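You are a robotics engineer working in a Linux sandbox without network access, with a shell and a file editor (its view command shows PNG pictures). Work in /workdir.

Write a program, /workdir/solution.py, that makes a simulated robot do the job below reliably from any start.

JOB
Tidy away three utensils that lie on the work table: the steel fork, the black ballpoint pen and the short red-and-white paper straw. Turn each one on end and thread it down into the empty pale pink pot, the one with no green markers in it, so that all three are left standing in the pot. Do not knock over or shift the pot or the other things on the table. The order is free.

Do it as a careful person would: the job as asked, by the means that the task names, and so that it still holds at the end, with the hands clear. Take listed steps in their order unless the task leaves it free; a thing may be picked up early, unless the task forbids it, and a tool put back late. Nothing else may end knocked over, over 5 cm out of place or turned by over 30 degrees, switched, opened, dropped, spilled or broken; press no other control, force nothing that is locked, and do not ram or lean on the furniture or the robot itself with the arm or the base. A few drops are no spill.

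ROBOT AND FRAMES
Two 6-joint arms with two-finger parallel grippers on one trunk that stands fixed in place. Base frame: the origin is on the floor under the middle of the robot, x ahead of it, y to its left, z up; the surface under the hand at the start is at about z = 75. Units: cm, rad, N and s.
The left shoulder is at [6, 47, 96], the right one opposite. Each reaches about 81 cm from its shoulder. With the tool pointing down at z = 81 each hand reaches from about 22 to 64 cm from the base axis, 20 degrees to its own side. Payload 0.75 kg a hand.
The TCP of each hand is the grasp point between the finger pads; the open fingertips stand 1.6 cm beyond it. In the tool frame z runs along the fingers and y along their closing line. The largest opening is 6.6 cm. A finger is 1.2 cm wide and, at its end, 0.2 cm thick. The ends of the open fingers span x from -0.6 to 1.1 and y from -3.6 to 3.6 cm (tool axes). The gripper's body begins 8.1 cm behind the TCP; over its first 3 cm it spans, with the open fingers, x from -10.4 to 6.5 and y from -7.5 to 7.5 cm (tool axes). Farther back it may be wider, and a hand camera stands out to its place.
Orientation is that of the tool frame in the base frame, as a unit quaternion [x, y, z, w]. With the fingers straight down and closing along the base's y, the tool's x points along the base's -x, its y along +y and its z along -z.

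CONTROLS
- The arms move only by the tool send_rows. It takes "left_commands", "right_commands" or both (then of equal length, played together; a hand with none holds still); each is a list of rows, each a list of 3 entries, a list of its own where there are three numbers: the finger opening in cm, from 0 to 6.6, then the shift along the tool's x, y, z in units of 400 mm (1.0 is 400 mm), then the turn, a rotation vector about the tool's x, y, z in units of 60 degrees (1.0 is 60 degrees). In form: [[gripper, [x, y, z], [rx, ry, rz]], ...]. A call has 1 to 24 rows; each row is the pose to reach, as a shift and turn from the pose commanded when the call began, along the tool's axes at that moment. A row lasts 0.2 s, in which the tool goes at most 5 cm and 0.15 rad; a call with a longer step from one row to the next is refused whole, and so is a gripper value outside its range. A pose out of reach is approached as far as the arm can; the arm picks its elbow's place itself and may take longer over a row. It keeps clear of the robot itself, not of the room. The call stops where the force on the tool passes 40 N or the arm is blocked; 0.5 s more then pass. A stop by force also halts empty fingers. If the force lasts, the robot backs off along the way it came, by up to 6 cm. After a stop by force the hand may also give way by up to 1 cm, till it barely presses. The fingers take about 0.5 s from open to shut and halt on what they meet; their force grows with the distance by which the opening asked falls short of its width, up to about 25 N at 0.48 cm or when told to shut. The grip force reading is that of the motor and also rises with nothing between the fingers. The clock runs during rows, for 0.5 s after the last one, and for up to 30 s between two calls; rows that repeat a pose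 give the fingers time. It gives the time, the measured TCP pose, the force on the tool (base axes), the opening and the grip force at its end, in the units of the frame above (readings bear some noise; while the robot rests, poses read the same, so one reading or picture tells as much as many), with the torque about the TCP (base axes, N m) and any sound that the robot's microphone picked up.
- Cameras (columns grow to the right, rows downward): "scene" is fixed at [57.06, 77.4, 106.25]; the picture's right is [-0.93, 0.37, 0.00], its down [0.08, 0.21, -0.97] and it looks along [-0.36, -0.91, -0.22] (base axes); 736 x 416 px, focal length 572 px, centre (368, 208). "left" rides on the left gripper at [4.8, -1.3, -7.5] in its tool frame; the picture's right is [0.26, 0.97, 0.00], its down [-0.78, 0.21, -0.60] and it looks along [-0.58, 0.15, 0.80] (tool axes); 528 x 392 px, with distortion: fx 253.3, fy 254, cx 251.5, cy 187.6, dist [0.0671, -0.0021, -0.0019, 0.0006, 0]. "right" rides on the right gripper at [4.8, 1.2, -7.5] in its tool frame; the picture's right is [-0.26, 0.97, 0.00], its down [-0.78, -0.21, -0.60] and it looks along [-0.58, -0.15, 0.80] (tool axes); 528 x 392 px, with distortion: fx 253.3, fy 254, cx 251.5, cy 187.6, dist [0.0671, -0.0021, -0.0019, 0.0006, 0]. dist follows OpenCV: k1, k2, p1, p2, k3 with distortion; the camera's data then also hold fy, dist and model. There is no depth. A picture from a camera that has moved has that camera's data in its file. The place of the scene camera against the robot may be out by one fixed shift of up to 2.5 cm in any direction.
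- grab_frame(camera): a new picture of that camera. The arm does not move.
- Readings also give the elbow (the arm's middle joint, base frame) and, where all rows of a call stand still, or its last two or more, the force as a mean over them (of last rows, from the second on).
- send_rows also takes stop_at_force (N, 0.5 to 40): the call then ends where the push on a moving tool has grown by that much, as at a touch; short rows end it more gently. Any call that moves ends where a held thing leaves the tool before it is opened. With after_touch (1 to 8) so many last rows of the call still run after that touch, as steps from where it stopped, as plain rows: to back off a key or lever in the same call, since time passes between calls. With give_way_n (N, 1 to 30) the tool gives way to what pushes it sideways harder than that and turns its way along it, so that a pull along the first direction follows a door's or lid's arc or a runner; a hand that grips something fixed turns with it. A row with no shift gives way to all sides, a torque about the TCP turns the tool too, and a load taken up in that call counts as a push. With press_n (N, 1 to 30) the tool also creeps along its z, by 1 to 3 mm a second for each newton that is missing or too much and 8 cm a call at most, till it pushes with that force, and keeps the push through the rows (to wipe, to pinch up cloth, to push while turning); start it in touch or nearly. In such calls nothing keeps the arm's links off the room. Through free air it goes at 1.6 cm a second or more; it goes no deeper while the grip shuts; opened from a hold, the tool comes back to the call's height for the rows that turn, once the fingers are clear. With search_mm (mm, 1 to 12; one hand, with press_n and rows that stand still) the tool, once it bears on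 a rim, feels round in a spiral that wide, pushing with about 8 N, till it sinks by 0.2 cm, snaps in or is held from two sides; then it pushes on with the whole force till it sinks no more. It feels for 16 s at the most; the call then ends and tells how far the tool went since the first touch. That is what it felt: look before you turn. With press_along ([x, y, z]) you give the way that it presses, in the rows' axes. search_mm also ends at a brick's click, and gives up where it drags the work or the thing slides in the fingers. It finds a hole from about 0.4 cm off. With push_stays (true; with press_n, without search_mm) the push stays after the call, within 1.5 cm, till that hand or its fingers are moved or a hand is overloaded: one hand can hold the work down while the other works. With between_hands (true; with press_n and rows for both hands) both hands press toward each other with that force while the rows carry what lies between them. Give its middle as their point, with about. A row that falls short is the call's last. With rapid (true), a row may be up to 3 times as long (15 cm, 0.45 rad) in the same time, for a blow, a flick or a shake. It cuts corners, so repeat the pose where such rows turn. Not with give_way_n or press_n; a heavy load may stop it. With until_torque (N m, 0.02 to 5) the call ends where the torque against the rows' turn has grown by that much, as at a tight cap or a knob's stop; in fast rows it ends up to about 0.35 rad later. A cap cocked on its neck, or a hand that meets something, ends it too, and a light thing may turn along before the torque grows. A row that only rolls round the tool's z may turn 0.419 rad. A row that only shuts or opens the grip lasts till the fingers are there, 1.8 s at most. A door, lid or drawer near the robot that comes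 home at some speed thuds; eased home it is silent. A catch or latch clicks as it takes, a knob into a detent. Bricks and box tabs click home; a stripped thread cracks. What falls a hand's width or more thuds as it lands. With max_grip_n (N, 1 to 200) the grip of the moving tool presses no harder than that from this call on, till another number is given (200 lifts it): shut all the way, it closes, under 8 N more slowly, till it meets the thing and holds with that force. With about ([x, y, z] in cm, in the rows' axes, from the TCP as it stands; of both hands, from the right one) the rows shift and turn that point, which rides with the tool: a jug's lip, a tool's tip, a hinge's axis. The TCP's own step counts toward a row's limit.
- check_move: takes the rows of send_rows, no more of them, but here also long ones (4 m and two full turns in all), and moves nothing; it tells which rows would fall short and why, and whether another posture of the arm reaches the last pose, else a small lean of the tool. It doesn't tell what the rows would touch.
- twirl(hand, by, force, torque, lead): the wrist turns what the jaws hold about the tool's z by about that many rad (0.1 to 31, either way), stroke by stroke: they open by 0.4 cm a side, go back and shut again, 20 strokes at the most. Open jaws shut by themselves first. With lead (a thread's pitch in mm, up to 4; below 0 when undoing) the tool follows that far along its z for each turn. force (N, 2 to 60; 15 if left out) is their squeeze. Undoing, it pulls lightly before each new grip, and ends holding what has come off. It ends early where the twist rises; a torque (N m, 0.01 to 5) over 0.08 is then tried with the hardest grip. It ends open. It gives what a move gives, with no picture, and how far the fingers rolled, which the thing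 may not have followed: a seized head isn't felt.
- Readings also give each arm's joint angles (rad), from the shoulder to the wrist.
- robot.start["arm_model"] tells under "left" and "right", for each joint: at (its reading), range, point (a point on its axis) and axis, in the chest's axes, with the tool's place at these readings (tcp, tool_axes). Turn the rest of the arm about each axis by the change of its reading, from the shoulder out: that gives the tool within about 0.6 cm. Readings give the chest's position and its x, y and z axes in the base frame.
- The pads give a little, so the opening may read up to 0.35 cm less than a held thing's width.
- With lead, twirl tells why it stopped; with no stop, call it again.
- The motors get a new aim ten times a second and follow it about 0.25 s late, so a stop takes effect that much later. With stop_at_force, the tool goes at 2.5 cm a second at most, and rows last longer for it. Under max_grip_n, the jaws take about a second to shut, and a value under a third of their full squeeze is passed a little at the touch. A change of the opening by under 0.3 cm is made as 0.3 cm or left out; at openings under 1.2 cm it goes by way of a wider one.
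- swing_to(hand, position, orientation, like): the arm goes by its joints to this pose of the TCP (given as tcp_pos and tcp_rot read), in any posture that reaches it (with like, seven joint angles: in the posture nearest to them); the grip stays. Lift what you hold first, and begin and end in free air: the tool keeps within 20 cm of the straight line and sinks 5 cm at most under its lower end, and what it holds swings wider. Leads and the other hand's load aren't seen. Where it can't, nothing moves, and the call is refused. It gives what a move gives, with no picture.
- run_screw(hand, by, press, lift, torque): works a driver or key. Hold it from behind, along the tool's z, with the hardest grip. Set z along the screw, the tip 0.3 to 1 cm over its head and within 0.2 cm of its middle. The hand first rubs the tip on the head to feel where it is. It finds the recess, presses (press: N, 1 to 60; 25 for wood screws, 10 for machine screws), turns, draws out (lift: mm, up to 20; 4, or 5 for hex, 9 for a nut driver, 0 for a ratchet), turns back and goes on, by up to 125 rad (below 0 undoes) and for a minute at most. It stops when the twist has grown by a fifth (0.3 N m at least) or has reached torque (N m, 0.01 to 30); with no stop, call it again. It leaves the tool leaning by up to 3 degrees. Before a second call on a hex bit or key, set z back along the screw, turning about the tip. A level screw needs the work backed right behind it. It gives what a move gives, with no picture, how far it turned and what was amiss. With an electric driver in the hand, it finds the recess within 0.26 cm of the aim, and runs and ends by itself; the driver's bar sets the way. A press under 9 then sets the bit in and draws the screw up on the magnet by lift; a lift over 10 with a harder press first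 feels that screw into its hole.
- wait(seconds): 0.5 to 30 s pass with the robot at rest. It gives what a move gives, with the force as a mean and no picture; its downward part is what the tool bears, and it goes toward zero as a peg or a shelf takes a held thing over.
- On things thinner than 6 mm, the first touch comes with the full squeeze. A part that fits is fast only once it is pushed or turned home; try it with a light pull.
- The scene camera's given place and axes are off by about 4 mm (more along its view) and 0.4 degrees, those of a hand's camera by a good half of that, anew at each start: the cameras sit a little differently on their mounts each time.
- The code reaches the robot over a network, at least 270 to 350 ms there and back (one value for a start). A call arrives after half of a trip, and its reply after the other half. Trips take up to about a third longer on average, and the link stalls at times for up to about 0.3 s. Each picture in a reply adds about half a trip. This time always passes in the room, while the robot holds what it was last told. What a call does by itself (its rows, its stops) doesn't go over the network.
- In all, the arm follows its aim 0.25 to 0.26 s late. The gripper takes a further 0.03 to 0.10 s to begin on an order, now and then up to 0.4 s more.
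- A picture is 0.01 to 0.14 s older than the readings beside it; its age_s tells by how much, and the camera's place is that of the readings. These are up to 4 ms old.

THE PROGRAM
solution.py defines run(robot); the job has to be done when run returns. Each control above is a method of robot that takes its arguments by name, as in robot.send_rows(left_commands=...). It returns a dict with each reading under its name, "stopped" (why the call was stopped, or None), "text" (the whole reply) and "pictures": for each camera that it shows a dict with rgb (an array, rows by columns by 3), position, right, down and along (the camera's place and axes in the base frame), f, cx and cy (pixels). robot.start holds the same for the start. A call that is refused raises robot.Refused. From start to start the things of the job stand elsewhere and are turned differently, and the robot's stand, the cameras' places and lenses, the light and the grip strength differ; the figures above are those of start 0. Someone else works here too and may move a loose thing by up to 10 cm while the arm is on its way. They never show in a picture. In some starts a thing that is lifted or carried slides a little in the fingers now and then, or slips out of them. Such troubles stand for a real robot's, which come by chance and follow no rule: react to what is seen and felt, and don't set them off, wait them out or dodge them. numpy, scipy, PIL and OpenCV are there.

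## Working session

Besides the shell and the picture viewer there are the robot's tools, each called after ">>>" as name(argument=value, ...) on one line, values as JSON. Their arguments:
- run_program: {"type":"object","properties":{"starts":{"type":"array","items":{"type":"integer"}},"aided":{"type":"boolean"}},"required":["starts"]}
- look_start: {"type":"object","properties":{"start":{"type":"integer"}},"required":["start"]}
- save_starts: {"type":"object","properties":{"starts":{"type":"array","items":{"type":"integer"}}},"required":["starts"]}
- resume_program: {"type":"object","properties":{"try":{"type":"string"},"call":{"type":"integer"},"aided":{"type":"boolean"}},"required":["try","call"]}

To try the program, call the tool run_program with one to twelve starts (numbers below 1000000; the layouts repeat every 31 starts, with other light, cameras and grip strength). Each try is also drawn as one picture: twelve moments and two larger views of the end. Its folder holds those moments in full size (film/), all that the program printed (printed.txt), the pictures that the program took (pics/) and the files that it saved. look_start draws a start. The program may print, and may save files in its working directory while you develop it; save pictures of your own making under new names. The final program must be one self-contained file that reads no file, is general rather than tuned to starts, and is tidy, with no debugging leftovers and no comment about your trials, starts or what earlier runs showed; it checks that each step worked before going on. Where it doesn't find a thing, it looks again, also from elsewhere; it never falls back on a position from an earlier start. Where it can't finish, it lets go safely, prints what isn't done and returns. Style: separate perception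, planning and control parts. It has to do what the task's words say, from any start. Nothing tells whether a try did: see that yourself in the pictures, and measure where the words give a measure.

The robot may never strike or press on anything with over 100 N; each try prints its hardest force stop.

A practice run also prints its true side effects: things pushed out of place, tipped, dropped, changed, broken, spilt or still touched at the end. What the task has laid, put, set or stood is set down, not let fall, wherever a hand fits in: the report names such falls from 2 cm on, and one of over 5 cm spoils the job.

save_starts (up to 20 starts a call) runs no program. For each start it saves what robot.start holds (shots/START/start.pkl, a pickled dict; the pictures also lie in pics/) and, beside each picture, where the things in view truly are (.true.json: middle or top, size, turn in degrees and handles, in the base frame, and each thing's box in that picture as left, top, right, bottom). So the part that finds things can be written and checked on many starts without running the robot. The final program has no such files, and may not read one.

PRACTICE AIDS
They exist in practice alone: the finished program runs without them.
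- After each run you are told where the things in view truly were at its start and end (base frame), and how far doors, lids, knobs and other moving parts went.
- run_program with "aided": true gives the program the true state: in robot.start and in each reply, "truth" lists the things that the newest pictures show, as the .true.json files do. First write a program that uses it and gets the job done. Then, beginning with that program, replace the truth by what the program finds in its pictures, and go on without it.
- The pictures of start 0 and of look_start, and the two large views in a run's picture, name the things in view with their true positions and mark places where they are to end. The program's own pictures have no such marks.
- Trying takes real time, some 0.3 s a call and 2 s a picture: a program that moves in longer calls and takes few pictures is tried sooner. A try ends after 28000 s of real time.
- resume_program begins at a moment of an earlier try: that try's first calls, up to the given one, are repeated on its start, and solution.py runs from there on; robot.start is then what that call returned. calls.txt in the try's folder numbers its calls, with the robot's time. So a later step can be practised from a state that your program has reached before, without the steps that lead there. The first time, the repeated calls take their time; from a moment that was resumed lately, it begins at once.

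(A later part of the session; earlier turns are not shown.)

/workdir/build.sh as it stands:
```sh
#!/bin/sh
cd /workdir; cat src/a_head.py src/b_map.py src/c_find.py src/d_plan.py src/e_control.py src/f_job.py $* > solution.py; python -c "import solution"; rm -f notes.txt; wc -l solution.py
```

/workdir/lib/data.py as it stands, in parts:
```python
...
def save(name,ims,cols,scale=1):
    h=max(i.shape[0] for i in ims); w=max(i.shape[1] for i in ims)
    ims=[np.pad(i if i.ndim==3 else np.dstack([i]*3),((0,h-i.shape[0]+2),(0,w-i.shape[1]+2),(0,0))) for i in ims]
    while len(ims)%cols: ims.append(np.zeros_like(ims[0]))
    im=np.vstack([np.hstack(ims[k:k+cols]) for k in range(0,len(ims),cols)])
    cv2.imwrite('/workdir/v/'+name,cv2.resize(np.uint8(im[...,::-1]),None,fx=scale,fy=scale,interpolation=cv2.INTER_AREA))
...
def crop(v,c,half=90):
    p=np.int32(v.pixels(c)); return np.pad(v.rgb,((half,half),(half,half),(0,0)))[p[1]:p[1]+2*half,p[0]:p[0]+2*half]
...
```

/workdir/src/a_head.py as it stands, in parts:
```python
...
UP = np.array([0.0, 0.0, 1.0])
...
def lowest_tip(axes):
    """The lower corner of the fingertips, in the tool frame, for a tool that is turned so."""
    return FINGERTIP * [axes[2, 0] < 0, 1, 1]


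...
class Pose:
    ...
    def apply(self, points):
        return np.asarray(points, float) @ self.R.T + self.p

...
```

>>> run_program(starts=[66,128,159,190])

```text
start 66: the program ran to its end; ended at 329 s after 153 calls; force stops 0; side effects: none; picture: runs/061_start66/film.png
truly, at the start (base frame, cm): fork middle [45.1, -8.5, 75.8], turned 0.0 degrees; pot top [28.4, 0.6, 75.7], turned 109.0 degrees; ballpoint pen middle [35.6, 34.3, 75.4], turned 178.0 degrees; paper straw middle [60.4, 12.4, 75.6], turned 64.0 degrees; pen pot middle [28.4, 0.6, 79.4], turned 109.0 degrees; used glove middle [54.1, 24.8, 76.4]; record card middle [54.8, -3.6, 75.1], turned -88.0 degrees; scent menu middle [57.0, 24.7, 75.1], turned -88.0 degrees; metal sheet middle [58.3, 17.4, 75.0], turned -89.0 degrees; instruction card middle [58.5, 11.3, 75.2], turned -90.0 degrees; scent menu middle [59.0, 12.0, 75.1], turned -91.0 degrees; ink pad middle [51.0, 52.5, 75.8], turned -90.0 degrees; jigger middle [67.3, -5.3, 79.3], turned -90.0 degrees; mixing glass middle [74.1, 24.6, 83.2], turned -90.0 degrees; scent strip middle [68.2, 9.1, 75.2], turned 95.0 degrees; spray button middle [67.5, -29.4, 85.4], slid to -0.0 (shut 0.0, open 0.4)
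truly, at the end (base frame, cm): fork middle [30.4, 2.2, 83.0], turned -152.0 degrees; pot top [28.4, 0.6, 75.7], turned 109.0 degrees; ballpoint pen middle [28.5, -1.1, 82.3], turned -108.0 degrees; paper straw middle [29.3, -0.6, 80.5], turned -88.0 degrees; ink pad middle [51.0, 52.5, 75.8], turned -90.0 degrees
truly, parts that move: spray button slides from 0 (shut) to 4 (open) mm: -0 at the start, -0 to -0 on the way, -0 at the end; dial turns from 0 (shut) to 355 (open) degrees: 0 at the start, 0 to 0 on the way, 0 at the end
straw: the left arm was stopped: stopped in row 6 (left hand): the held thing left the tool; the commanded pose is now the measured one
All three stand in the pot.

start 128: the program ran to its end; ended at 292 s after 130 calls; force stops 0; side effects: none; picture: runs/061_start128/film.png
truly, at the start (base frame, cm): fork middle [45.1, -8.5, 75.8], turned 0.0 degrees; pot top [28.4, 0.6, 75.7], turned 109.0 degrees; ballpoint pen middle [35.6, 34.3, 75.4], turned 178.0 degrees; paper straw middle [60.4, 12.4, 75.6], turned 64.0 degrees; pen pot middle [28.4, 0.6, 79.4], turned 109.0 degrees; record card middle [54.8, -3.6, 75.1], turned -88.0 degrees; used glove middle [54.1, 24.8, 76.4]; scent menu middle [57.0, 24.7, 75.1], turned -88.0 degrees; instruction card middle [58.5, 11.3, 75.2], turned -90.0 degrees; scent menu middle [59.0, 12.0, 75.1], turned -91.0 degrees; jigger middle [67.3, -5.3, 79.3], turned -90.0 degrees; metal sheet middle [58.3, 17.4, 75.0], turned -89.0 degrees; ink pad middle [51.0, 52.5, 75.8], turned -90.0 degrees; spray button middle [67.5, -29.4, 85.4], slid to -0.0 (shut 0.0, open 0.4); scent strip middle [68.2, 9.1, 75.2], turned 95.0 degrees; spray head middle [67.5, -29.4, 80.1],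 turned -50.0 degrees
truly, at the end (base frame, cm): fork middle [30.5, 2.1, 83.1], turned -162.0 degrees; pot top [28.4, 0.6, 75.7], turned 109.0 degrees; ballpoint pen middle [30.4, 1.0, 82.5], turned 157.0 degrees; paper straw middle [28.5, -0.7, 80.5], turned -94.0 degrees
truly, parts that move: spray button slides from 0 (shut) to 4 (open) mm: -0 at the start, -0 to -0 on the way, -0 at the end; dial turns from 0 (shut) to 355 (open) degrees: 0 at the start, 0 to 0 on the way, 0 at the end
All three stand in the pot.

start 159: the program ran to its end; ended at 286 s after 129 calls; force stops 0; side effects: none; picture: runs/061_start159/film.png
truly, at the start (base frame, cm): fork middle [45.1, -8.5, 75.8], turned 0.0 degrees; pot top [28.4, 0.6, 75.7], turned 109.0 degrees; ballpoint pen middle [35.6, 34.3, 75.4], turned 178.0 degrees; paper straw middle [60.4, 12.4, 75.6], turned 64.0 degrees; pen pot middle [28.4, 0.6, 79.4], turned 109.0 degrees; used glove middle [54.1, 24.8, 76.4]; record card middle [54.8, -3.6, 75.1], turned -88.0 degrees; scent menu middle [57.0, 24.7, 75.1], turned -88.0 degrees; ink pad middle [51.0, 52.5, 75.8], turned -90.0 degrees; metal sheet middle [58.3, 17.4, 75.0], turned -89.0 degrees; scent menu middle [59.0, 12.0, 75.1], turned -91.0 degrees; instruction card middle [58.5, 11.3, 75.2], turned -90.0 degrees; mixing glass middle [74.1, 24.6, 83.2], turned -90.0 degrees; jigger middle [67.3, -5.2, 79.3], turned -90.0 degrees; rubber stamp middle [44.5, 63.5, 78.9], turned -90.0 degrees; spray button middle [67.5, -29.4, 85.4], slid to -0.0 (shut 0.0, open 0.4)
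truly, at the end (base frame, cm): fork middle [27.7, 3.1, 82.9], turned -84.0 degrees; pot top [28.4, 0.6, 75.7], turned 109.0 degrees; ballpoint pen middle [29.8, 2.0, 82.4], turned 9.0 degrees; paper straw middle [29.2, -0.8, 80.6], turned -88.0 degrees
truly, parts that move: spray button slides from 0 (shut) to 4 (open) mm: -0 at the start, -0 to -0 on the way, -0 at the end; dial turns from 0 (shut) to 355 (open) degrees: 0 at the start, 0 to 0 on the way, 0 at the end
All three stand in the pot.

start 190: the program ran to its end; ended at 279 s after 128 calls; force stops 0; side effects: none; picture: runs/061_start190/film.png
truly, at the start (base frame, cm): fork middle [45.1, -8.5, 75.8], turned 0.0 degrees; pot top [28.4, 0.6, 75.7], turned 109.0 degrees; ballpoint pen middle [35.6, 34.3, 75.4], turned 178.0 degrees; paper straw middle [60.4, 12.4, 75.6], turned 64.0 degrees; pen pot middle [28.4, 0.6, 79.4], turned 109.0 degrees; used glove middle [54.1, 24.8, 76.4]; scent menu middle [57.0, 24.7, 75.1], turned -88.0 degrees; metal sheet middle [58.3, 17.4, 75.0], turned -89.0 degrees; record card middle [54.8, -3.6, 75.1], turned -88.0 degrees; ink pad middle [51.0, 52.5, 75.8], turned -90.0 degrees; scent menu middle [59.0, 12.0, 75.1], turned -91.0 degrees; instruction card middle [58.5, 11.3, 75.2], turned -90.0 degrees; mixing glass middle [74.1, 24.6, 83.2], turned -90.0 degrees; jigger middle [67.3, -5.2, 79.3], turned -90.0 degrees; rubber stamp middle [44.5, 63.5, 78.9], turned -90.0 degrees; putty lump middle [74.4, 42.2, 75.9], turned 16.0 degrees
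truly, at the end (base frame, cm): fork middle [30.6, 2.0, 83.1], turned -164.0 degrees; pot top [28.4, 0.6, 75.7], turned 109.0 degrees; ballpoint pen middle [30.5, 1.0, 82.5], turned 155.0 degrees; paper straw middle [28.7, -0.7, 80.5], turned -91.0 degrees; rubber stamp middle [44.5, 63.5, 78.9], turned -90.0 degrees; ink pad middle [51.0, 52.5, 75.8], turned -90.0 degrees; dial middle [47.0, 72.5, 79.8], turned to 0.0 degrees (shut 0.0, open 355.0); kitchen timer middle [47.0, 72.5, 76.7], turned -90.0 degrees; gift card middle [56.0, 64.5, 75.0], turned -86.0 degrees
truly, parts that move: dial turns from 0 (shut) to 355 (open) degrees: 0 at the start, 0 to 0 on the way, 0 at the end; spray button slides from 0 (shut) to 4 (open) mm: -0 at the start, -0 to -0 on the way, -0 at the end
All three stand in the pot.
```

```bash
cd /workdir && for s in 66 128 159 190; do echo == $s; grep -E "grasp|feel|closed|STOPPED| lay " runs/061_start$s/notes.txt | awk '/grasp pen/{exit} {print}' | cut -c1-200; done; sed -n 46,60p runs/061_start66/calls.txt | tr '\n' ';'
```

```text
== 66
 40 grasp straw  left lean 23 cant 21 skew 0 cost 19.6
 53   feel 0:0.77/5 0:0.59/5 0:0.44/5 1:0.41/7 2:0.44/7 3:0.33/8 4:0.26/9 5:0.34/9 6:0.35/10 |F| 24
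 55   closed 0.55
 56 send_rows STOPPED stopped in row 6 (left hand): the held thing left the tool; the commanded pose is now the measured one
 61 grasp straw  left lean 23 cant 21 skew 0 cost 20.3
 73   feel 0:0.65/6 0:0.63/6 0:0.50/6 1:0.42/7 2:0.51/7 3:0.42/8 4:0.50/10 5:0.52/10 6:0.56/10 |F| 14
 75   closed 0.64
== 128
 40 grasp straw  left lean 23 cant 21 skew 0 cost 19.6
 53   feel 0:0.68/5 0:0.62/6 0:0.44/5 0:0.26/5 0:0.13/7 1:0.23/6 2:0.27/6 3:0.19/7 4:0.27/10 5:0.11/9 |F| 13
 55   closed 0.65
== 159
 40 grasp straw  left lean 23 cant 21 skew -0 cost 19.8
 54   feel 0:0.71/6 0:0.61/5 0:0.43/5 0:0.24/5 0:0.22/4 0:0.09/6 1:0.10/7 2:0.16/8 3:0.12/9 |F| 26
 55   closed 0.69
== 190
 40 grasp straw  left lean 23 cant 21 skew -0 cost 19.7
 52   feel 0:0.66/6 0:0.48/6 1:0.49/5 0:0.28/5 0:0.05/6 0:0.06/6 1:0.11/7 2:0.04/8 3:0.01/8 |F| 12
 53   closed 0.65
46 101.2 s send_rows;47 102.4 s send_rows;48 103.6 s send_rows;49 104.8 s send_rows;50 106.0 s send_rows;51 107.2 s send_rows;52 108.4 s send_rows;53 109.5 s send_rows;54 110.8 s send_rows;55 114.3 s send_rows;56 116.8 s send_rows;57 119.2 s send_rows;58 121.4 s send_rows;59 122.5 s swing_to;60 126.6 s send_rows;
```

```bash
cd /workdir && cat src/a_head.py > solution.py && cat >> solution.py <<'E'
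def run(robot):
    np.set_printoptions(suppress=True, precision=2, linewidth=200)
    def show(r):
        P=Pose(np.array(r['left_tcp_pos']),Rotation.from_quat(r['left_tcp_rot']).as_matrix())
        print('tip',P.apply(lowest_tip(P.R)),'cant %.1f'%math.degrees(math.asin(P.R[2,1])),'gap',r['left_finger_gap'],'F',r['left_contact_force'],r.get('stopped')); return P
    show(robot.start)
    robot.grab_frame(camera='left')
    for gap in (2.3,1.6,1.0,0):
        show(robot.send_rows(left_commands=[[gap,[0,0,0],[0,0,0]]]*4,max_grip_n=8))
    r=robot.grab_frame(camera='left')
    print([(t['name'],t['centre'],t['foot_top_z']) for t in r['truth'] if t['name'] in ('paper straw','metal sheet','instruction card')])
E
```

```text
(no output)
```

>>> resume_program(try="061_start66", call=54, aided=true)

```text
start 66: the program ran to its end; ended at 119 s after 6 calls; force stops 0; side effects: straw is still touched; picture: runs/062_start66/film.png
truly, at the start (base frame, cm): fork middle [45.1, -8.5, 75.8], turned 0.0 degrees; pot top [28.4, 0.6, 75.7], turned 109.0 degrees; ballpoint pen middle [35.6, 34.3, 75.4], turned 178.0 degrees; paper straw middle [60.4, 12.4, 75.6], turned 64.0 degrees; pen pot middle [28.4, 0.6, 79.4], turned 109.0 degrees; used glove middle [54.1, 24.8, 76.4]; record card middle [54.8, -3.6, 75.1], turned -88.0 degrees; scent menu middle [57.0, 24.7, 75.1], turned -88.0 degrees; metal sheet middle [58.3, 17.4, 75.0], turned -89.0 degrees; instruction card middle [58.5, 11.3, 75.2], turned -90.0 degrees; scent menu middle [59.0, 12.0, 75.1], turned -91.0 degrees; ink pad middle [51.0, 52.5, 75.8], turned -90.0 degrees; jigger middle [67.3, -5.3, 79.3], turned -90.0 degrees; mixing glass middle [74.1, 24.6, 83.2], turned -90.0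 degrees; scent strip middle [68.2, 9.1, 75.2], turned 95.0 degrees; spray button middle [67.5, -29.4, 85.4], slid to -0.0 (shut 0.0, open 0.4)
truly, at the end (base frame, cm): fork middle [45.1, -8.5, 75.8], turned 0.0 degrees; pot top [28.4, 0.6, 75.7], turned 109.0 degrees; ballpoint pen middle [35.6, 34.3, 75.4], turned 178.0 degrees; paper straw middle [60.7, 12.3, 75.6], turned 65.0 degrees; metal sheet middle [58.4, 17.3, 75.0], turned -89.0 degrees; scent menu middle [59.3, 11.9, 75.2], turned -91.0 degrees; instruction card middle [59.0, 11.0, 75.2], turned -91.0 degrees; scent menu middle [57.3, 24.5, 75.1], turned -88.0 degrees; scent strip middle [68.7, 8.9, 75.2], turned 92.0 degrees; used glove middle [54.3, 24.7, 76.4]; scent strip middle [72.7, 8.2, 75.0], turned 98.0 degrees; mixing glass middle [74.1, 24.6, 83.2], turned -90.0 degrees; wick middle [77.0, 12.1, 81.8], turned -90.0 degrees; two-wick candle jar middle [77.8, 12.4, 79.7], turned -50.0 degrees; wick middle [79.0, 13.3, 81.3], turned -90.0 degrees; record card middle [54.8, -3.6, 75.1], turned -88.0 degrees
truly, parts that move: spray button slides from 0 (shut) to 4 (open) mm: -0 at the start, -0 to -0 on the way, -0 at the end
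tip [62.05 15.34 75.35] cant 18.3 gap 2.99 F [-20.0, 7.1, 6.5] None
tip [62.04 15.37 75.25] cant 18.3 gap 2.37 F [-8.6, 4.0, 5.2] None
tip [62.01 15.41 75.15] cant 18.2 gap 1.77 F [-6.8, 1.3, 4.2] None
tip [61.97 15.43 75.1 ] cant 18.0 gap 1.01 F [-10.1, 2.6, 3.2] None
tip [62.01 15.48 75.04] cant 18.2 gap 0.7 F [3.8, -0.6, 4.7] None
[('paper straw', [60.7, 12.3, 75.6], [75.2, 76.0]), ('metal sheet', [58.4, 17.3, 75.0], [75.0, 75.1]), ('instruction card', [59.0, 11.0, 75.2], [75.1, 75.3])]
```

```bash
cd /workdir && python - <<'E'
from PIL import Image
import glob
fs=sorted(glob.glob('runs/062_start66/pics/*left.png'))[-2:]; print(fs)
im=Image.new('RGB',(1056,392))
for i,f in enumerate(fs): im.paste(Image.open(f).convert('RGB').crop((120,30,384,226)).resize((528,392),Image.LANCZOS),(528*i,0))
im.save('/tmp/a.png')
E
```

```text
['runs/062_start66/pics/070_left.png', 'runs/062_start66/pics/076_left.png']
```

View /tmp/a.png

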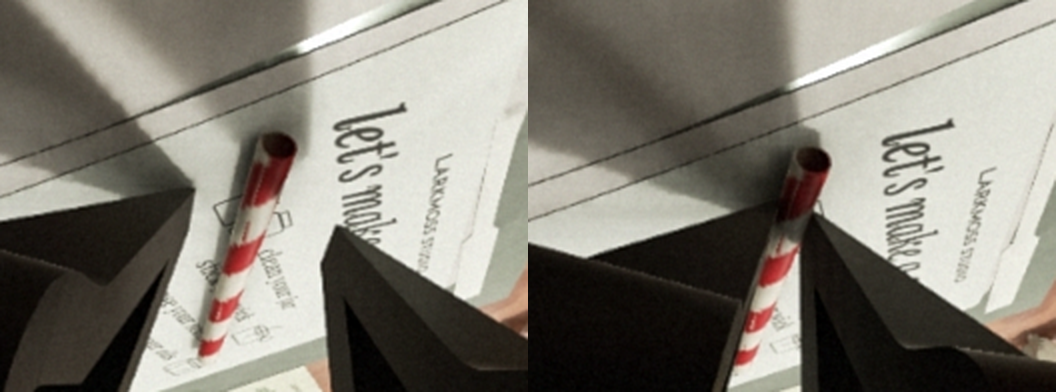

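```bash
cd /workdir && ./build.sh && mkdir -p keep/v7 && cp src/*.py keep/v7/ && cp solution.py keep/solution_v7.py && md5sum solution.py && diff keep/solution_v6.py solution.py; awk 'length>120' solution.py; grep -nE "truth|open\(|pickle|note\(" solution.py
```

```text
1848 solution.py
acbfc745c49d2fc149589e3b227a2ced  solution.py
1310a1311,1314
>     STALLS = 3                      # steps without headway that mean a touch
>     LIGHT_PUSH, FIRM_PUSH = 12, 24  # N upward as read, the joints' friction included
>     NEAR_STOP = 33                  # N in any direction: the robot stops the arm a little beyond
> 
1325a1330
>         self.force = np.array(reply[side + "_contact_force"])
1452c1457
<         while stalls < 3 and (self.pose.apply(tip) - goal.apply(tip))[2] > -0.8:
---
>         while not self._landed(stalls, (self.pose.apply(tip) - goal.apply(tip))[2]):
1455a1461,1469
>         if stalls > self.STALLS:
>             self.nudge(self.aim.shifted((stalls - self.STALLS) * step * UP))
> 
>     def _landed(self, stalls, height):
>         """Whether a tip that stands still is down. Over the expected surface, a light push may be mere friction."""
>         if height < -0.8 or (stalls and self.force[2] > self.FIRM_PUSH):
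>             return True
>         light = self.force[2] < self.LIGHT_PUSH and np.linalg.norm(self.force) < self.NEAR_STOP
>         return stalls >= self.STALLS * (2 if light and height > 0.15 and not self.cargo else 1)
```

>>> run_program(starts=[433,434,435,436,437,438,439,440,441,442,443])

```text
start 433: the program ran to its end; ended at 288 s after 129 calls; force stops 0; side effects: none; picture: runs/063_start433/film.png
truly, at the start (base frame, cm): fork middle [33.0, -30.8, 75.8], turned -45.0 degrees; pot top [37.3, -3.3, 75.7], turned -19.0 degrees; ballpoint pen middle [47.6, 8.9, 75.4], turned 178.0 degrees; paper straw middle [57.1, -29.1, 75.6], turned -137.0 degrees; pen pot middle [37.3, -3.3, 79.4], turned -19.0 degrees; record card middle [43.3, -34.2, 75.1], turned -133.0 degrees; jigger middle [50.9, -44.2, 79.3], turned -135.0 degrees; instruction card middle [56.4, -26.3, 75.2], turned -135.0 degrees; scent menu middle [57.3, -26.2, 75.1], turned -136.0 degrees; metal sheet middle [60.6, -21.9, 75.0], turned -134.0 degrees; spray button middle [34.0, -61.4, 85.4], slid to -0.0 (shut 0.0, open 0.4); scent strip middle [61.7, -34.7, 75.2], turned 50.0 degrees; used glove middle [62.9, -13.6, 76.4]; spray head middle [34.0, -61.4, 80.1], turned -95.0 degrees; wipe sachet middle [47.8, -52.5, 75.1], turned 127.0 degrees; crumpled tissue middle [55.7, -49.0, 76.3]
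truly, at the end (base frame, cm): fork middle [39.9, -2.7, 83.0], turned -180.0 degrees; pot top [37.3, -3.2, 75.7], turned -19.0 degrees; ballpoint pen middle [37.9, -5.0, 82.4], turned -101.0 degrees; paper straw middle [38.7, -4.5, 80.5], turned 11.0 degrees; spray button middle [34.0, -61.4, 85.4], slid to -0.0 (shut 0.0, open 0.4); spray head middle [34.0, -61.4, 80.1], turned -95.0 degrees; spray bottle middle [34.0, -61.4, 79.0], turned -95.0 degrees; jigger middle [50.9, -44.2, 79.3], turned -135.0 degrees; wipe sachet middle [47.8, -52.5, 75.1], turned 127.0 degrees; scent strip middle [23.6, -73.0, 78.3], turned -165.0 degrees; record card middle [43.3, -34.2, 75.1], turned -133.0 degrees; dish with the black cherry strip middle [28.8, -72.7, 76.5], turned -135.0 degrees; scent strip middle [25.4, -75.2, 77.9], turned -145.0 degrees; scent strip middle [26.2, -76.4, 78.0], turned -142.0 degrees; scent strip middle [29.1, -75.3, 75.5], turned -157.0 degrees; crumpled tissue middle [55.7, -49.0, 76.3]
truly, parts that move: spray button slides from 0 (shut) to 4 (open) mm: -0 at the start, -0 to -0 on the way, -0 at the end
All three stand in the pot.

start 434: the program ran to its end; ended at 269 s after 124 calls; force stops 0; side effects: none; picture: runs/063_start434/film.png
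truly, at the start (base frame, cm): fork middle [45.1, -8.5, 75.8], turned 0.0 degrees; pot top [28.2, 10.5, 75.7], turned 129.0 degrees; ballpoint pen middle [26.6, 24.7, 75.4], turned 39.0 degrees; paper straw middle [54.4, 9.0, 75.6], turned 28.0 degrees; used glove middle [54.1, 24.8, 76.4]; pen pot middle [28.2, 10.5, 79.4], turned 129.0 degrees; scent menu middle [57.0, 24.7, 75.1], turned -88.0 degrees; metal sheet middle [58.3, 17.4, 75.0], turned -89.0 degrees; record card middle [54.8, -3.6, 75.1], turned -88.0 degrees; instruction card middle [58.5, 11.3, 75.2], turned -90.0 degrees; scent menu middle [59.0, 12.0, 75.1], turned -91.0 degrees; ink pad middle [51.0, 52.5, 75.8], turned -90.0 degrees; mixing glass middle [74.1, 24.6, 83.2], turned -90.0 degrees; jigger middle [67.3, -5.3, 79.3], turned -90.0 degrees; scent strip middle [68.2, 9.1, 75.2], turned 95.0 degrees; spray button middle [67.5, -29.4, 85.4], slid to -0.0 (shut 0.0, open 0.4)
truly, at the end (base frame, cm): fork middle [29.9, 12.5, 83.0], turned -143.0 degrees; pot top [28.2, 10.5, 75.7], turned 129.0 degrees; ballpoint pen middle [30.1, 10.3, 82.4], turned 27.0 degrees; paper straw middle [29.5, 11.3, 80.6], turned -161.0 degrees
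truly, parts that move: spray button slides from 0 (shut) to 4 (open) mm: -0 at the start, -0 to -0 on the way, -0 at the end; dial turns from 0 (shut) to 355 (open) degrees: 0 at the start, 0 to 0 on the way, 0 at the end
All three stand in the pot.

start 435: the program ran to its end; ended at 266 s after 125 calls; force stops 0; side effects: none; picture: runs/063_start435/film.png
truly, at the start (base frame, cm): fork middle [45.1, -3.5, 75.8], turned 0.0 degrees; pot top [34.0, 10.4, 75.7], turned 180.0 degrees; ballpoint pen middle [30.9, 38.4, 75.4], turned -63.0 degrees; paper straw middle [58.0, 12.3, 75.6], turned 174.0 degrees; pen pot middle [34.0, 10.4, 79.4], turned 180.0 degrees; used glove middle [54.1, 29.8, 76.4]; scent menu middle [57.0, 29.7, 75.1], turned -88.0 degrees; record card middle [54.8, 1.4, 75.1], turned -88.0 degrees; metal sheet middle [58.3, 22.4, 75.0], turned -89.0 degrees; ink pad middle [51.0, 57.5, 75.8], turned -90.0 degrees; scent menu middle [59.0, 17.0, 75.1], turned -91.0 degrees; instruction card middle [58.5, 16.3, 75.2], turned -90.0 degrees; mixing glass middle [74.1, 29.6, 83.2], turned -90.0 degrees; jigger middle [67.3, -0.3, 79.3], turned -90.0 degrees; rubber stamp middle [44.5, 68.5, 78.9], turned -90.0 degrees; scent strip middle [68.2, 14.1, 75.2], turned 95.0 degrees
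truly, at the end (base frame, cm): fork middle [36.5, 9.8, 83.0], turned 177.0 degrees; pot top [34.0, 10.4, 75.7], turned 180.0 degrees; ballpoint pen middle [35.6, 11.6, 82.4], turned 5.0 degrees; paper straw middle [35.5, 10.5, 80.6], turned 5.0 degrees; rubber stamp middle [44.5, 68.5, 78.9], turned -90.0 degrees; metal sheet middle [57.9, -58.8, 75.1], turned -93.0 degrees; used glove middle [54.3, 29.6, 76.4]
truly, parts that move: dial turns from 0 (shut) to 355 (open) degrees: 0 at the start, 0 to 0 on the way, 0 at the end; spray button slides from 0 (shut) to 4 (open) mm: -0 at the start, -0 to -0 on the way, -0 at the end
All three stand in the pot.

start 436: the program ran to its end; ended at 298 s after 135 calls; force stops 0; side effects: none; picture: runs/063_start436/film.png
truly, at the start (base frame, cm): fork middle [45.1, -8.5, 75.8], turned 0.0 degrees; pot top [27.0, 16.5, 75.7], turned 3.0 degrees; ballpoint pen middle [34.1, 39.7, 75.4], turned -61.0 degrees; paper straw middle [57.0, 15.8, 75.6], turned 16.0 degrees; ink pad middle [51.0, 52.5, 75.8], turned -90.0 degrees; pen pot middle [27.0, 16.5, 79.4], turned 3.0 degrees; used glove middle [54.1, 24.8, 76.4]; rubber stamp middle [44.5, 63.5, 78.9], turned -90.0 degrees; scent menu middle [57.0, 24.7, 75.1], turned -88.0 degrees; record card middle [54.8, -3.6, 75.1], turned -88.0 degrees; metal sheet middle [58.3, 17.4, 75.0], turned -89.0 degrees; dial middle [47.0, 72.5, 79.8], turned to 0.0 degrees (shut 0.0, open 355.0); gift card middle [56.0, 64.5, 75.0], turned -86.0 degrees; kitchen timer middle [47.0, 72.5, 76.7], turned -90.0 degrees; instruction card middle [58.5, 11.3, 75.2], turned -90.0 degrees; scent menu middle [59.0, 12.0, 75.1], turned -91.0 degrees
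truly, at the end (base frame, cm): fork middle [27.4, 18.5, 83.4], turned -90.0 degrees; pot top [27.0, 16.5, 75.7], turned 3.0 degrees; ballpoint pen middle [27.0, 18.3, 82.3], turned 72.0 degrees; paper straw middle [27.9, 17.7, 80.6], turned -149.0 degrees; pen pot middle [27.0, 16.5, 79.4], turned 3.0 degrees
truly, parts that move: dial turns from 0 (shut) to 355 (open) degrees: 0 at the start, 0 to 0 on the way, 0 at the end; spray button slides from 0 (shut) to 4 (open) mm: -0 at the start, -0 to -0 on the way, -0 at the end
All three stand in the pot.

start 437: the program ran to its end; ended at 528 s after 249 calls; force stops 0; side effects: none; picture: runs/063_start437/film.png
truly, at the start (base frame, cm): fork middle [45.1, -3.5, 75.8], turned 0.0 degrees; pot top [37.9, 4.2, 75.7], turned 90.0 degrees; ballpoint pen middle [30.1, 43.4, 75.4], turned 7.0 degrees; paper straw middle [54.0, 15.9, 75.6], turned -150.0 degrees; pen pot middle [37.9, 4.2, 79.4], turned 90.0 degrees; used glove middle [54.1, 29.8, 76.4]; record card middle [54.8, 1.4, 75.1], turned -88.0 degrees; scent menu middle [57.0, 29.7, 75.1], turned -88.0 degrees; metal sheet middle [58.3, 22.4, 75.0], turned -89.0 degrees; instruction card middle [58.5, 16.3, 75.2], turned -90.0 degrees; scent menu middle [59.0, 17.0, 75.1], turned -91.0 degrees; jigger middle [67.3, -0.3, 79.3], turned -90.0 degrees; ink pad middle [51.0, 57.5, 75.8], turned -90.0 degrees; spray button middle [67.5, -24.4, 85.4], slid to -0.0 (shut 0.0, open 0.4); spray head middle [67.5, -24.4, 80.1], turned -50.0 degrees; mixing glass middle [74.1, 29.6, 83.2], turned -90.0 degrees
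truly, at the end (base frame, cm): fork middle [39.8, 5.0, 83.4], turned -143.0 degrees; pot top [37.9, 4.2, 75.7], turned 90.0 degrees; ballpoint pen middle [39.2, 5.3, 82.2], turned 28.0 degrees; paper straw middle [38.8, 4.1, 80.3], turned 15.0 degrees; rubber stamp middle [44.5, 68.5, 78.9], turned -90.0 degrees; ink pad middle [51.0, 57.5, 75.8], turned -90.0 degrees; dial middle [47.0, 77.5, 79.8], turned to 0.0 degrees (shut 0.0, open 355.0); metal sheet middle [57.9, -58.8, 75.1], turned -93.0 degrees; kitchen timer middle [47.0, 77.5, 76.7], turned -90.0 degrees
truly, parts that move: spray button slides from 0 (shut) to 4 (open) mm: -0 at the start, -0 to -0 on the way, -0 at the end; dial turns from 0 (shut) to 355 (open) degrees: 0 at the start, 0 to 0 on the way, 0 at the end
fork: the left arm was stopped: stopped in row 17 (left hand): the held thing left the tool; the commanded pose is now the measured one
fork: it seems to have been moved
fork: it seems to have been moved
All three stand in the pot.

start 438: the program ran to its end; ended at 463 s after 200 calls; force stops 0; side effects: none; picture: runs/063_start438/film.png
truly, at the start (base frame, cm): fork middle [45.1, -8.5, 75.8], turned 0.0 degrees; pot top [28.4, 0.6, 75.7], turned 109.0 degrees; ballpoint pen middle [35.6, 34.3, 75.4], turned 178.0 degrees; paper straw middle [60.4, 12.4, 75.6], turned 64.0 degrees; pen pot middle [28.4, 0.6, 79.4], turned 109.0 degrees; used glove middle [54.1, 24.8, 76.4]; scent menu middle [57.0, 24.7, 75.1], turned -88.0 degrees; record card middle [54.8, -3.6, 75.1], turned -88.0 degrees; metal sheet middle [58.3, 17.4, 75.0], turned -89.0 degrees; instruction card middle [58.5, 11.3, 75.2], turned -90.0 degrees; scent menu middle [59.0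, 12.0, 75.1], turned -91.0 degrees; jigger middle [67.3, -5.3, 79.3], turned -90.0 degrees; ink pad middle [51.0, 52.5, 75.8], turned -90.0 degrees; mixing glass middle [74.1, 24.6, 83.2], turned -90.0 degrees; scent strip middle [68.2, 9.1, 75.2], turned 95.0 degrees; spray button middle [67.5, -29.4, 85.4], slid to -0.0 (shut 0.0, open 0.4)
truly, at the end (base frame, cm): fork middle [27.6, 3.0, 82.9], turned -77.0 degrees; pot top [28.4, 0.6, 75.7], turned 109.0 degrees; ballpoint pen middle [29.9, 2.0, 82.4], turned -174.0 degrees; paper straw middle [29.4, -0.6, 80.5], turned -93.0 degrees; rubber stamp middle [44.5, 63.5, 78.9], turned -90.0 degrees; ink pad middle [51.0, 52.5, 75.8], turned -90.0 degrees; dial middle [47.0, 72.5, 79.8], turned to 0.0 degrees (shut 0.0, open 355.0); kitchen timer middle [47.0, 72.5, 76.7], turned -90.0 degrees; gift card middle [56.0, 64.5, 75.0], turned -86.0 degrees
truly, parts that move: spray button slides from 0 (shut) to 4 (open) mm: -0 at the start, -0 to -0 on the way, -0 at the end; dial turns from 0 (shut) to 355 (open) degrees: 0 at the start, 0 to 0 on the way, 0 at the end
straw: the left arm was stopped: stopped in row 6 (left hand): the held thing left the tool; the commanded pose is now the measured one
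fork: it was not found where a hand can take it
All three stand in the pot.

start 439: the program ran to its end; ended at 250 s after 120 calls; force stops 0; side effects: none; picture: runs/063_start439/film.png
truly, at the start (base frame, cm): fork middle [45.1, -3.5, 75.8], turned 0.0 degrees; pot top [37.9, 14.2, 75.7], turned 69.0 degrees; ballpoint pen middle [35.0, 41.1, 75.4], turned 9.0 degrees; paper straw middle [55.9, 16.1, 75.6], turned -165.0 degrees; pen pot middle [37.9, 14.2, 79.4], turned 69.0 degrees; used glove middle [54.1, 29.8, 76.4]; scent menu middle [57.0, 29.7, 75.1], turned -88.0 degrees; record card middle [54.8, 1.4, 75.1], turned -88.0 degrees; ink pad middle [51.0, 57.5, 75.8], turned -90.0 degrees; metal sheet middle [58.3, 22.4, 75.0], turned -89.0 degrees; scent menu middle [59.0, 17.0, 75.1], turned -91.0 degrees; instruction card middle [58.5, 16.3, 75.2], turned -90.0 degrees; mixing glass middle [74.1, 29.6, 83.2], turned -90.0 degrees; rubber stamp middle [44.5, 68.5, 78.9], turned -90.0 degrees; jigger middle [67.3, -0.3, 79.3], turned -90.0 degrees; spray button middle [67.5, -24.4, 85.4], slid to -0.0 (shut 0.0, open 0.4)
truly, at the end (base frame, cm): fork middle [40.5, 14.2, 83.0], turned 169.0 degrees; pot top [37.9, 14.2, 75.7], turned 69.0 degrees; ballpoint pen middle [39.2, 12.8, 82.4], turned 165.0 degrees; paper straw middle [38.9, 13.8, 80.4], turned -17.0 degrees; ink pad middle [51.0, 57.5, 75.8], turned -90.0 degrees; rubber stamp middle [44.5, 68.5, 78.9], turned -90.0 degrees; dial middle [47.0, 77.5, 79.8], turned to 0.0 degrees (shut 0.0, open 355.0); metal sheet middle [57.9, -58.8, 75.1], turned -93.0 degrees; used glove middle [54.4, 29.2, 76.4]; kitchen timer middle [47.0, 77.5, 76.7], turned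 -90.0 degrees
truly, parts that move: spray button slides from 0 (shut) to 4 (open) mm: -0 at the start, -0 to -0 on the way, -0 at the end; dial turns from 0 (shut) to 355 (open) degrees: 0 at the start, 0 to 0 on the way, 0 at the end
All three stand in the pot.

start 440: the program ran to its end; ended at 273 s after 132 calls; force stops 0; side effects: none; picture: runs/063_start440/film.png
truly, at the start (base frame, cm): fork middle [45.1, -18.5, 75.8], turned 0.0 degrees; pot top [24.7, -3.8, 75.7], turned -131.0 degrees; ballpoint pen middle [26.8, 10.2, 75.4], turned 145.0 degrees; paper straw middle [53.1, -0.9, 75.6], turned -46.0 degrees; record card middle [54.8, -13.6, 75.1], turned -88.0 degrees; pen pot middle [24.7, -3.8, 79.4], turned -131.0 degrees; used glove middle [54.1, 14.8, 76.4]; jigger middle [67.3, -15.2, 79.3], turned -90.0 degrees; scent menu middle [57.0, 14.7, 75.1], turned -88.0 degrees; spray button middle [67.5, -39.4, 85.4], slid to -0.0 (shut 0.0, open 0.4); instruction card middle [58.5, 1.3, 75.2], turned -90.0 degrees; metal sheet middle [58.3, 7.4, 75.0], turned -89.0 degrees; scent menu middle [59.0, 2.0, 75.1], turned -91.0 degrees; spray head middle [67.5, -39.4, 80.1], turned -50.0 degrees; wipe sachet middle [70.9, -23.3, 75.1], turned 172.0 degrees; spray bottle middle [67.5, -39.4, 79.0], turned -50.0 degrees
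truly, at the end (base frame, cm): fork middle [27.3, -4.1, 82.9], turned 162.0 degrees; pot top [24.7, -3.8, 75.7], turned -131.0 degrees; ballpoint pen middle [25.7, -5.3, 82.4], turned 156.0 degrees; paper straw middle [24.8, -5.7, 80.7], turned 106.0 degrees
truly, parts that move: spray button slides from 0 (shut) to 4 (open) mm: -0 at the start, -0 to -0 on the way, -0 at the end; dial turns from 0 (shut) to 355 (open) degrees: 0 at the start, 0 to 0 on the way, 0 at the end; kitchen scale tare button slides from 0 (shut) to 2 (open) mm: -0 at the start, -0 to -0 on the way, -0 at the end
All three stand in the pot.

start 441: the program ran to its end; ended at 254 s after 125 calls; force stops 0; side effects: none; picture: runs/063_start441/film.png
truly, at the start (base frame, cm): fork middle [45.1, -3.5, 75.8], turned 0.0 degrees; pot top [35.6, 18.8, 75.7], turned -18.0 degrees; ballpoint pen middle [22.7, 29.8, 75.4], turned -125.0 degrees; paper straw middle [63.3, 14.9, 75.6], turned 124.0 degrees; pen pot middle [35.6, 18.8, 79.4], turned -18.0 degrees; record card middle [54.8, 1.4, 75.1], turned -88.0 degrees; used glove middle [54.1, 29.8, 76.4]; ink pad middle [51.0, 57.5, 75.8], turned -90.0 degrees; scent menu middle [57.0, 29.7, 75.1], turned -88.0 degrees; instruction card middle [58.5, 16.3, 75.2], turned -90.0 degrees; metal sheet middle [58.3, 22.4, 75.0], turned -89.0 degrees; scent menu middle [59.0, 17.0, 75.1], turned -91.0 degrees; rubber stamp middle [44.5, 68.5, 78.9], turned -90.0 degrees; jigger middle [67.3, -0.2, 79.3], turned -90.0 degrees; mixing glass middle [74.1, 29.6, 83.2], turned -90.0 degrees; putty lump middle [73.4, 49.5, 75.8], turned -34.0 degrees
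truly, at the end (base frame, cm): fork middle [38.1, 18.2, 82.9], turned 179.0 degrees; pot top [35.6, 18.8, 75.7], turned -18.0 degrees; ballpoint pen middle [37.1, 19.9, 82.4], turned -175.0 degrees; paper straw middle [36.3, 19.1, 80.3], turned 4.0 degrees; pen pot middle [35.6, 18.8, 79.4], turned -18.0 degrees; metal sheet middle [57.9, -58.8, 75.1], turned -93.0 degrees
truly, parts that move: spray button slides from 0 (shut) to 4 (open) mm: -0 at the start, -0 to -0 on the way, -0 at the end; dial turns from 0 (shut) to 355 (open) degrees: 0 at the start, 0 to 0 on the way, 0 at the end
All three stand in the pot.

start 442: the program ran to its end; ended at 288 s after 130 calls; force stops 0; side effects: none; picture: runs/063_start442/film.png
truly, at the start (base frame, cm): fork middle [45.1, -13.5, 75.8], turned 0.0 degrees; pot top [24.3, 2.6, 75.7], turned 100.0 degrees; ballpoint pen middle [37.0, 16.1, 75.4], turned 41.0 degrees; paper straw middle [58.7, 4.9, 75.6], turned 48.0 degrees; pen pot middle [24.3, 2.6, 79.4], turned 100.0 degrees; record card middle [54.8, -8.6, 75.1], turned -88.0 degrees; used glove middle [54.1, 19.8, 76.4]; jigger middle [67.3, -10.3, 79.3], turned -90.0 degrees; instruction card middle [58.5, 6.3, 75.2], turned -90.0 degrees; scent menu middle [57.0, 19.7, 75.1], turned -88.0 degrees; metal sheet middle [58.3, 12.4, 75.0], turned -89.0 degrees; spray button middle [67.5, -34.4, 85.4], slid to -0.0 (shut 0.0, open 0.4); scent menu middle [59.0, 7.0, 75.1], turned -91.0 degrees; spray head middle [67.5, -34.4, 80.1], turned -50.0 degrees
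truly, at the end (base frame, cm): fork middle [24.1, 5.2, 82.9], turned -85.0 degrees; pot top [24.3, 2.6, 75.7], turned 100.0 degrees; ballpoint pen middle [25.9, 1.3, 82.4], turned -1.0 degrees; paper straw middle [24.9, 3.5, 80.2], turned 155.0 degrees
truly, parts that move: spray button slides from 0 (shut) to 4 (open) mm: -0 at the start, -0 to -0 on the way, -0 at the end; dial turns from 0 (shut) to 355 (open) degrees: 0 at the start, 0 to 0 on the way, 0 at the end; kitchen scale tare button slides from 0 (shut) to 2 (open) mm: -0 at the start, -0 to -0 on the way, -0 at the end
All three stand in the pot.

start 443: the program ran to its end; ended at 281 s after 129 calls; force stops 0; side effects: none; picture: runs/063_start443/film.png
truly, at the start (base frame, cm): fork middle [45.1, -8.5, 75.8], turned 0.0 degrees; pot top [28.7, 3.3, 75.7], turned 96.0 degrees; ballpoint pen middle [38.1, 20.0, 75.4], turned -154.0 degrees; paper straw middle [62.3, 12.1, 75.6], turned -46.0 degrees; used glove middle [54.1, 24.8, 76.4]; pen pot middle [28.7, 3.3, 79.4], turned 96.0 degrees; scent menu middle [57.0, 24.7, 75.1], turned -88.0 degrees; metal sheet middle [58.3, 17.4, 75.0], turned -89.0 degrees; scent menu middle [59.0, 12.0, 75.1], turned -91.0 degrees; instruction card middle [58.5, 11.3, 75.2], turned -90.0 degrees; record card middle [54.8, -3.6, 75.1], turned -88.0 degrees; mixing glass middle [74.1, 24.6, 83.2], turned -90.0 degrees; ink pad middle [51.0, 52.5, 75.8], turned -90.0 degrees; scent strip middle [68.2, 9.1, 75.2], turned 95.0 degrees; putty lump middle [74.5, 42.2, 75.9], turned 16.0 degrees; wick middle [77.0, 12.1, 81.8], turned -90.0 degrees
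truly, at the end (base frame, cm): fork middle [31.1, 4.4, 83.0], turned -168.0 degrees; pot top [28.7, 3.3, 75.7], turned 96.0 degrees; ballpoint pen middle [30.4, 2.5, 82.4], turned 5.0 degrees; paper straw middle [29.5, 3.0, 80.3], turned -169.0 degrees; rubber stamp middle [44.5, 63.5, 78.9], turned -90.0 degrees; ink pad middle [51.0, 52.5, 75.8], turned -90.0 degrees; dial middle [47.0, 72.5, 79.8], turned to 0.0 degrees (shut 0.0, open 355.0); kitchen timer middle [47.0, 72.5, 76.7], turned -90.0 degrees; gift card middle [56.0, 64.5, 75.0], turned -86.0 degrees
truly, parts that move: dial turns from 0 (shut) to 355 (open) degrees: 0 at the start, 0 to 0 on the way, 0 at the end; spray button slides from 0 (shut) to 4 (open) mm: -0 at the start, -0 to -0 on the way, -0 at the end
All three stand in the pot.
```

```bash
cd /workdir && python - <<'E'
for r in ('063_start438','046_start407','060_start66'):
    L=[l.split() for l in open(f'runs/{r}/calls.txt') if l[0].isdigit()]
    t=[float(l[1]) for l in L]
    print(r,' '.join(f'{L[i][0]}{L[i][3][0:2]}:{t[i]-t[i-1]:.1f}' for i in range(41,60)))
E
cat src/a_head.py > solution.py && cat >> solution.py <<'E'
def run(robot):
    def show(r):
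        P=Pose(np.array(r['left_tcp_pos']),Rotation.from_quat(r['left_tcp_rot']).as_matrix())
        print('z %.2f'%P.apply(lowest_tip(P.R))[2],'gap',r['left_finger_gap'],'Fz',r['left_contact_force'][2],r.get('stopped') or '',end=' | '); return P
    show(robot.start)
    for gap in (2.3,1.6,1.0):
        show(robot.send_rows(left_commands=[[gap,[0,0,0],[0,0,0]]]*4,max_grip_n=8))
    P=show(robot.send_rows(left_commands=[[0,[0,0,0],[0,0,0]]]*6,max_grip_n=8))
    show(robot.send_rows(left_commands=[[0,(P.R.T@UP*k/40).tolist(),[0,0,0]] for k in (2,3,4,5,6,7,7,7)]))
E
```

```text
063_start438 42se:1.5 43gr:0.3 44se:3.5 45se:1.2 46se:1.3 47se:1.2 48se:1.3 49se:1.2 50se:1.2 51se:1.3 52se:3.8 53se:2.1 54se:2.1 55se:2.4 56sw:1.1 57se:4.7 58gr:0.3 59se:4.4 60se:1.5
046_start407 42se:1.5 43gr:0.4 44se:3.4 45se:1.3 46se:1.3 47se:1.2 48se:1.4 49se:1.4 50se:1.2 51se:3.7 52se:2.5 53se:2.1 54se:2.5 55sw:1.2 56se:4.0 57gr:0.4 58se:4.6 59se:1.6 60gr:0.4
060_start66 42se:1.4 43gr:0.3 44se:3.1 45se:1.2 46se:1.2 47se:1.2 48se:1.2 49se:3.4 50se:2.8 51se:2.6 52sw:1.1 53se:4.2 54gr:0.3 55se:4.4 56se:1.4 57se:1.2 58gr:0.3 59se:1.7 60se:1.2
```

>>> resume_program(try="063_start438", call=51)

```text
start 438: the program ran to its end; ended at 124 s after 5 calls; force stops 0; side effects: straw is still touched; picture: runs/064_start438/film.png
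truly, at the start (base frame, cm): fork middle [45.1, -8.5, 75.8], turned 0.0 degrees; pot top [28.4, 0.6, 75.7], turned 109.0 degrees; ballpoint pen middle [35.6, 34.3, 75.4], turned 178.0 degrees; paper straw middle [60.4, 12.4, 75.6], turned 64.0 degrees; pen pot middle [28.4, 0.6, 79.4], turned 109.0 degrees; used glove middle [54.1, 24.8, 76.4]; scent menu middle [57.0, 24.7, 75.1], turned -88.0 degrees; record card middle [54.8, -3.6, 75.1], turned -88.0 degrees; metal sheet middle [58.3, 17.4, 75.0], turned -89.0 degrees; instruction card middle [58.5, 11.3, 75.2], turned -90.0 degrees; scent menu middle [59.0, 12.0, 75.1], turned -91.0 degrees; jigger middle [67.3, -5.3, 79.3], turned -90.0 degrees; ink pad middle [51.0, 52.5, 75.8], turned -90.0 degrees; mixing glass middle [74.1, 24.6, 83.2], turned -90.0 degrees; scent strip middle [68.2, 9.1, 75.2], turned 95.0 degrees; spray button middle [67.5, -29.4, 85.4], slid to -0.0 (shut 0.0, open 0.4)
truly, at the end (base frame, cm): fork middle [45.1, -8.5, 75.8], turned 0.0 degrees; pot top [28.4, 0.6, 75.7], turned 109.0 degrees; ballpoint pen middle [35.6, 34.3, 75.4], turned 178.0 degrees; paper straw middle [59.5, 12.5, 79.9], turned 63.0 degrees; metal sheet middle [58.3, 17.3, 75.0], turned -89.0 degrees; scent menu middle [58.6, 12.0, 75.1], turned -93.0 degrees; instruction card middle [58.3, 11.1, 75.2], turned -92.0 degrees; scent menu middle [56.7, 24.7, 75.1], turned -88.0 degrees; used glove middle [53.8, 24.8, 76.4]; scent strip middle [68.6, 8.8, 75.1], turned 93.0 degrees; mixing glass middle [74.1, 24.6, 83.2], turned -90.0 degrees; scent strip middle [72.7, 8.2, 75.0], turned 98.0 degrees; wick middle [77.0, 12.1, 81.8], turned -90.0 degrees; two-wick candle jar middle [77.8, 12.4, 79.7], turned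 -50.0 degrees; wick middle [79.0, 13.3, 81.3], turned -90.0 degrees; record card middle [54.8, -3.6, 75.1], turned -88.0 degrees
truly, parts that move: spray button slides from 0 (shut) to 4 (open) mm: -0 at the start, -0 to -0 on the way, -0 at the end; dial turns from 0 (shut) to 355 (open) degrees: 0 at the start, 0 to 0 on the way, 0 at the end
z 75.33 gap 2.99 Fz 7.1  | z 75.24 gap 2.38 Fz 5.6  | z 75.16 gap 1.76 Fz 5.5  | z 75.13 gap 1.44 Fz 5.7  | z 74.96 gap 0.65 Fz 5.3  | z 78.77 gap 0.65 Fz -8.6  |
```

>>> resume_program(try="046_start407", call=50)

```text
start 407: the program ran to its end; ended at 125 s after 5 calls; force stops 0; side effects: straw is still touched; picture: runs/065_start407/film.png
truly, at the start (base frame, cm): fork middle [45.1, -8.5, 75.8], turned 0.0 degrees; pot top [28.4, 0.6, 75.7], turned 109.0 degrees; ballpoint pen middle [35.6, 34.3, 75.4], turned 178.0 degrees; paper straw middle [60.4, 12.4, 75.6], turned 64.0 degrees; pen pot middle [28.4, 0.6, 79.4], turned 109.0 degrees; used glove middle [54.1, 24.8, 76.4]; scent menu middle [57.0, 24.7, 75.1], turned -88.0 degrees; metal sheet middle [58.3, 17.4, 75.0], turned -89.0 degrees; instruction card middle [58.5, 11.3, 75.2], turned -90.0 degrees; scent menu middle [59.0, 12.0, 75.1], turned -91.0 degrees; record card middle [54.8, -3.6, 75.1], turned -88.0 degrees; ink pad middle [51.0, 52.5, 75.8], turned -90.0 degrees
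truly, at the end (base frame, cm): fork middle [45.1, -8.5, 75.8], turned 0.0 degrees; pot top [28.4, 0.6, 75.7], turned 109.0 degrees; ballpoint pen middle [35.6, 34.3, 75.4], turned 178.0 degrees; paper straw middle [59.7, 12.5, 79.7], turned 63.0 degrees; metal sheet middle [58.3, 17.4, 75.0], turned -89.0 degrees; scent menu middle [59.0, 11.9, 75.1], turned -91.0 degrees; instruction card middle [58.6, 11.1, 75.2], turned -91.0 degrees; scent menu middle [56.9, 24.6, 75.1], turned -88.0 degrees; used glove middle [54.1, 24.7, 76.4]; scent strip middle [68.5, 8.9, 75.2], turned 93.0 degrees; mixing glass middle [74.1, 24.6, 83.2], turned -90.0 degrees; scent strip middle [72.7, 8.3, 75.0], turned 98.0 degrees; wick middle [77.0, 12.1, 81.8], turned -90.0 degrees; two-wick candle jar middle [77.8, 12.5, 79.7], turned -50.0 degrees; wick middle [79.0, 13.3, 81.3], turned -90.0 degrees; record card middle [54.8, -3.6, 75.1], turned -88.0 degrees
truly, parts that move: spray button slides from 0 (shut) to 4 (open) mm: -0 at the start, -0 to -0 on the way, -0 at the end
z 75.37 gap 3.0 Fz 5.1  | z 75.27 gap 2.4 Fz 5.4  | z 75.12 gap 1.48 Fz 4.3  | z 74.98 gap 1.0 Fz 3.2  | z 74.98 gap 0.72 Fz 3.3  | z 79.00 gap 0.72 Fz -7.5  |
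```

>>> resume_program(try="060_start66", call=48)

```text
start 66: the program ran to its end; ended at 114 s after 5 calls; force stops 0; side effects: none; picture: runs/066_start66/film.png
truly, at the start (base frame, cm): fork middle [45.1, -8.5, 75.8], turned 0.0 degrees; pot top [28.4, 0.6, 75.7], turned 109.0 degrees; ballpoint pen middle [35.6, 34.3, 75.4], turned 178.0 degrees; paper straw middle [60.4, 12.4, 75.6], turned 64.0 degrees; pen pot middle [28.4, 0.6, 79.4], turned 109.0 degrees; used glove middle [54.1, 24.8, 76.4]; record card middle [54.8, -3.6, 75.1], turned -88.0 degrees; scent menu middle [57.0, 24.7, 75.1], turned -88.0 degrees; metal sheet middle [58.3, 17.4, 75.0], turned -89.0 degrees; instruction card middle [58.5, 11.3, 75.2], turned -90.0 degrees; scent menu middle [59.0, 12.0, 75.1], turned -91.0 degrees; ink pad middle [51.0, 52.5, 75.8], turned -90.0 degrees; jigger middle [67.3, -5.3, 79.3], turned -90.0 degrees; mixing glass middle [74.1, 24.6, 83.2], turned -90.0 degrees; scent strip middle [68.2, 9.1, 75.2], turned 95.0 degrees; spray button middle [67.5, -29.4, 85.4], slid to -0.0 (shut 0.0, open 0.4)
truly, at the end (base frame, cm): fork middle [45.1, -8.5, 75.8], turned 0.0 degrees; pot top [28.4, 0.6, 75.7], turned 109.0 degrees; ballpoint pen middle [35.6, 34.3, 75.4], turned 178.0 degrees; paper straw middle [60.3, 12.3, 75.5], turned 64.0 degrees; metal sheet middle [58.3, 17.4, 75.0], turned -89.0 degrees; scent menu middle [59.0, 11.9, 75.1], turned -91.0 degrees; instruction card middle [58.5, 11.1, 75.2], turned -91.0 degrees; scent menu middle [56.9, 24.6, 75.1], turned -88.0 degrees; used glove middle [54.0, 24.8, 76.4]; scent strip middle [68.3, 8.9, 75.2], turned 94.0 degrees; scent strip middle [72.7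, 8.2, 75.0], turned 98.0 degrees; mixing glass middle [74.1, 24.6, 83.2], turned -90.0 degrees; wick middle [77.0, 12.1, 81.8], turned -90.0 degrees; two-wick candle jar middle [77.8, 12.4, 79.7], turned -50.0 degrees; wick middle [79.0, 13.3, 81.3], turned -90.0 degrees; record card middle [54.8, -3.6, 75.1], turned -88.0 degrees
truly, parts that move: spray button slides from 0 (shut) to 4 (open) mm: -0 at the start, -0 to -0 on the way, -0 at the end
z 75.36 gap 3.0 Fz 8.4  | z 75.26 gap 2.38 Fz 5.3  | z 75.15 gap 1.77 Fz 4.4  | z 75.11 gap 1.02 Fz 4.8  | z 75.11 gap 0.66 Fz 5.2  | z 77.00 gap 0.0 Fz 0.0 stopped in row 4 (left hand): the held thing left the tool; the commanded pose is now the measured one |
```

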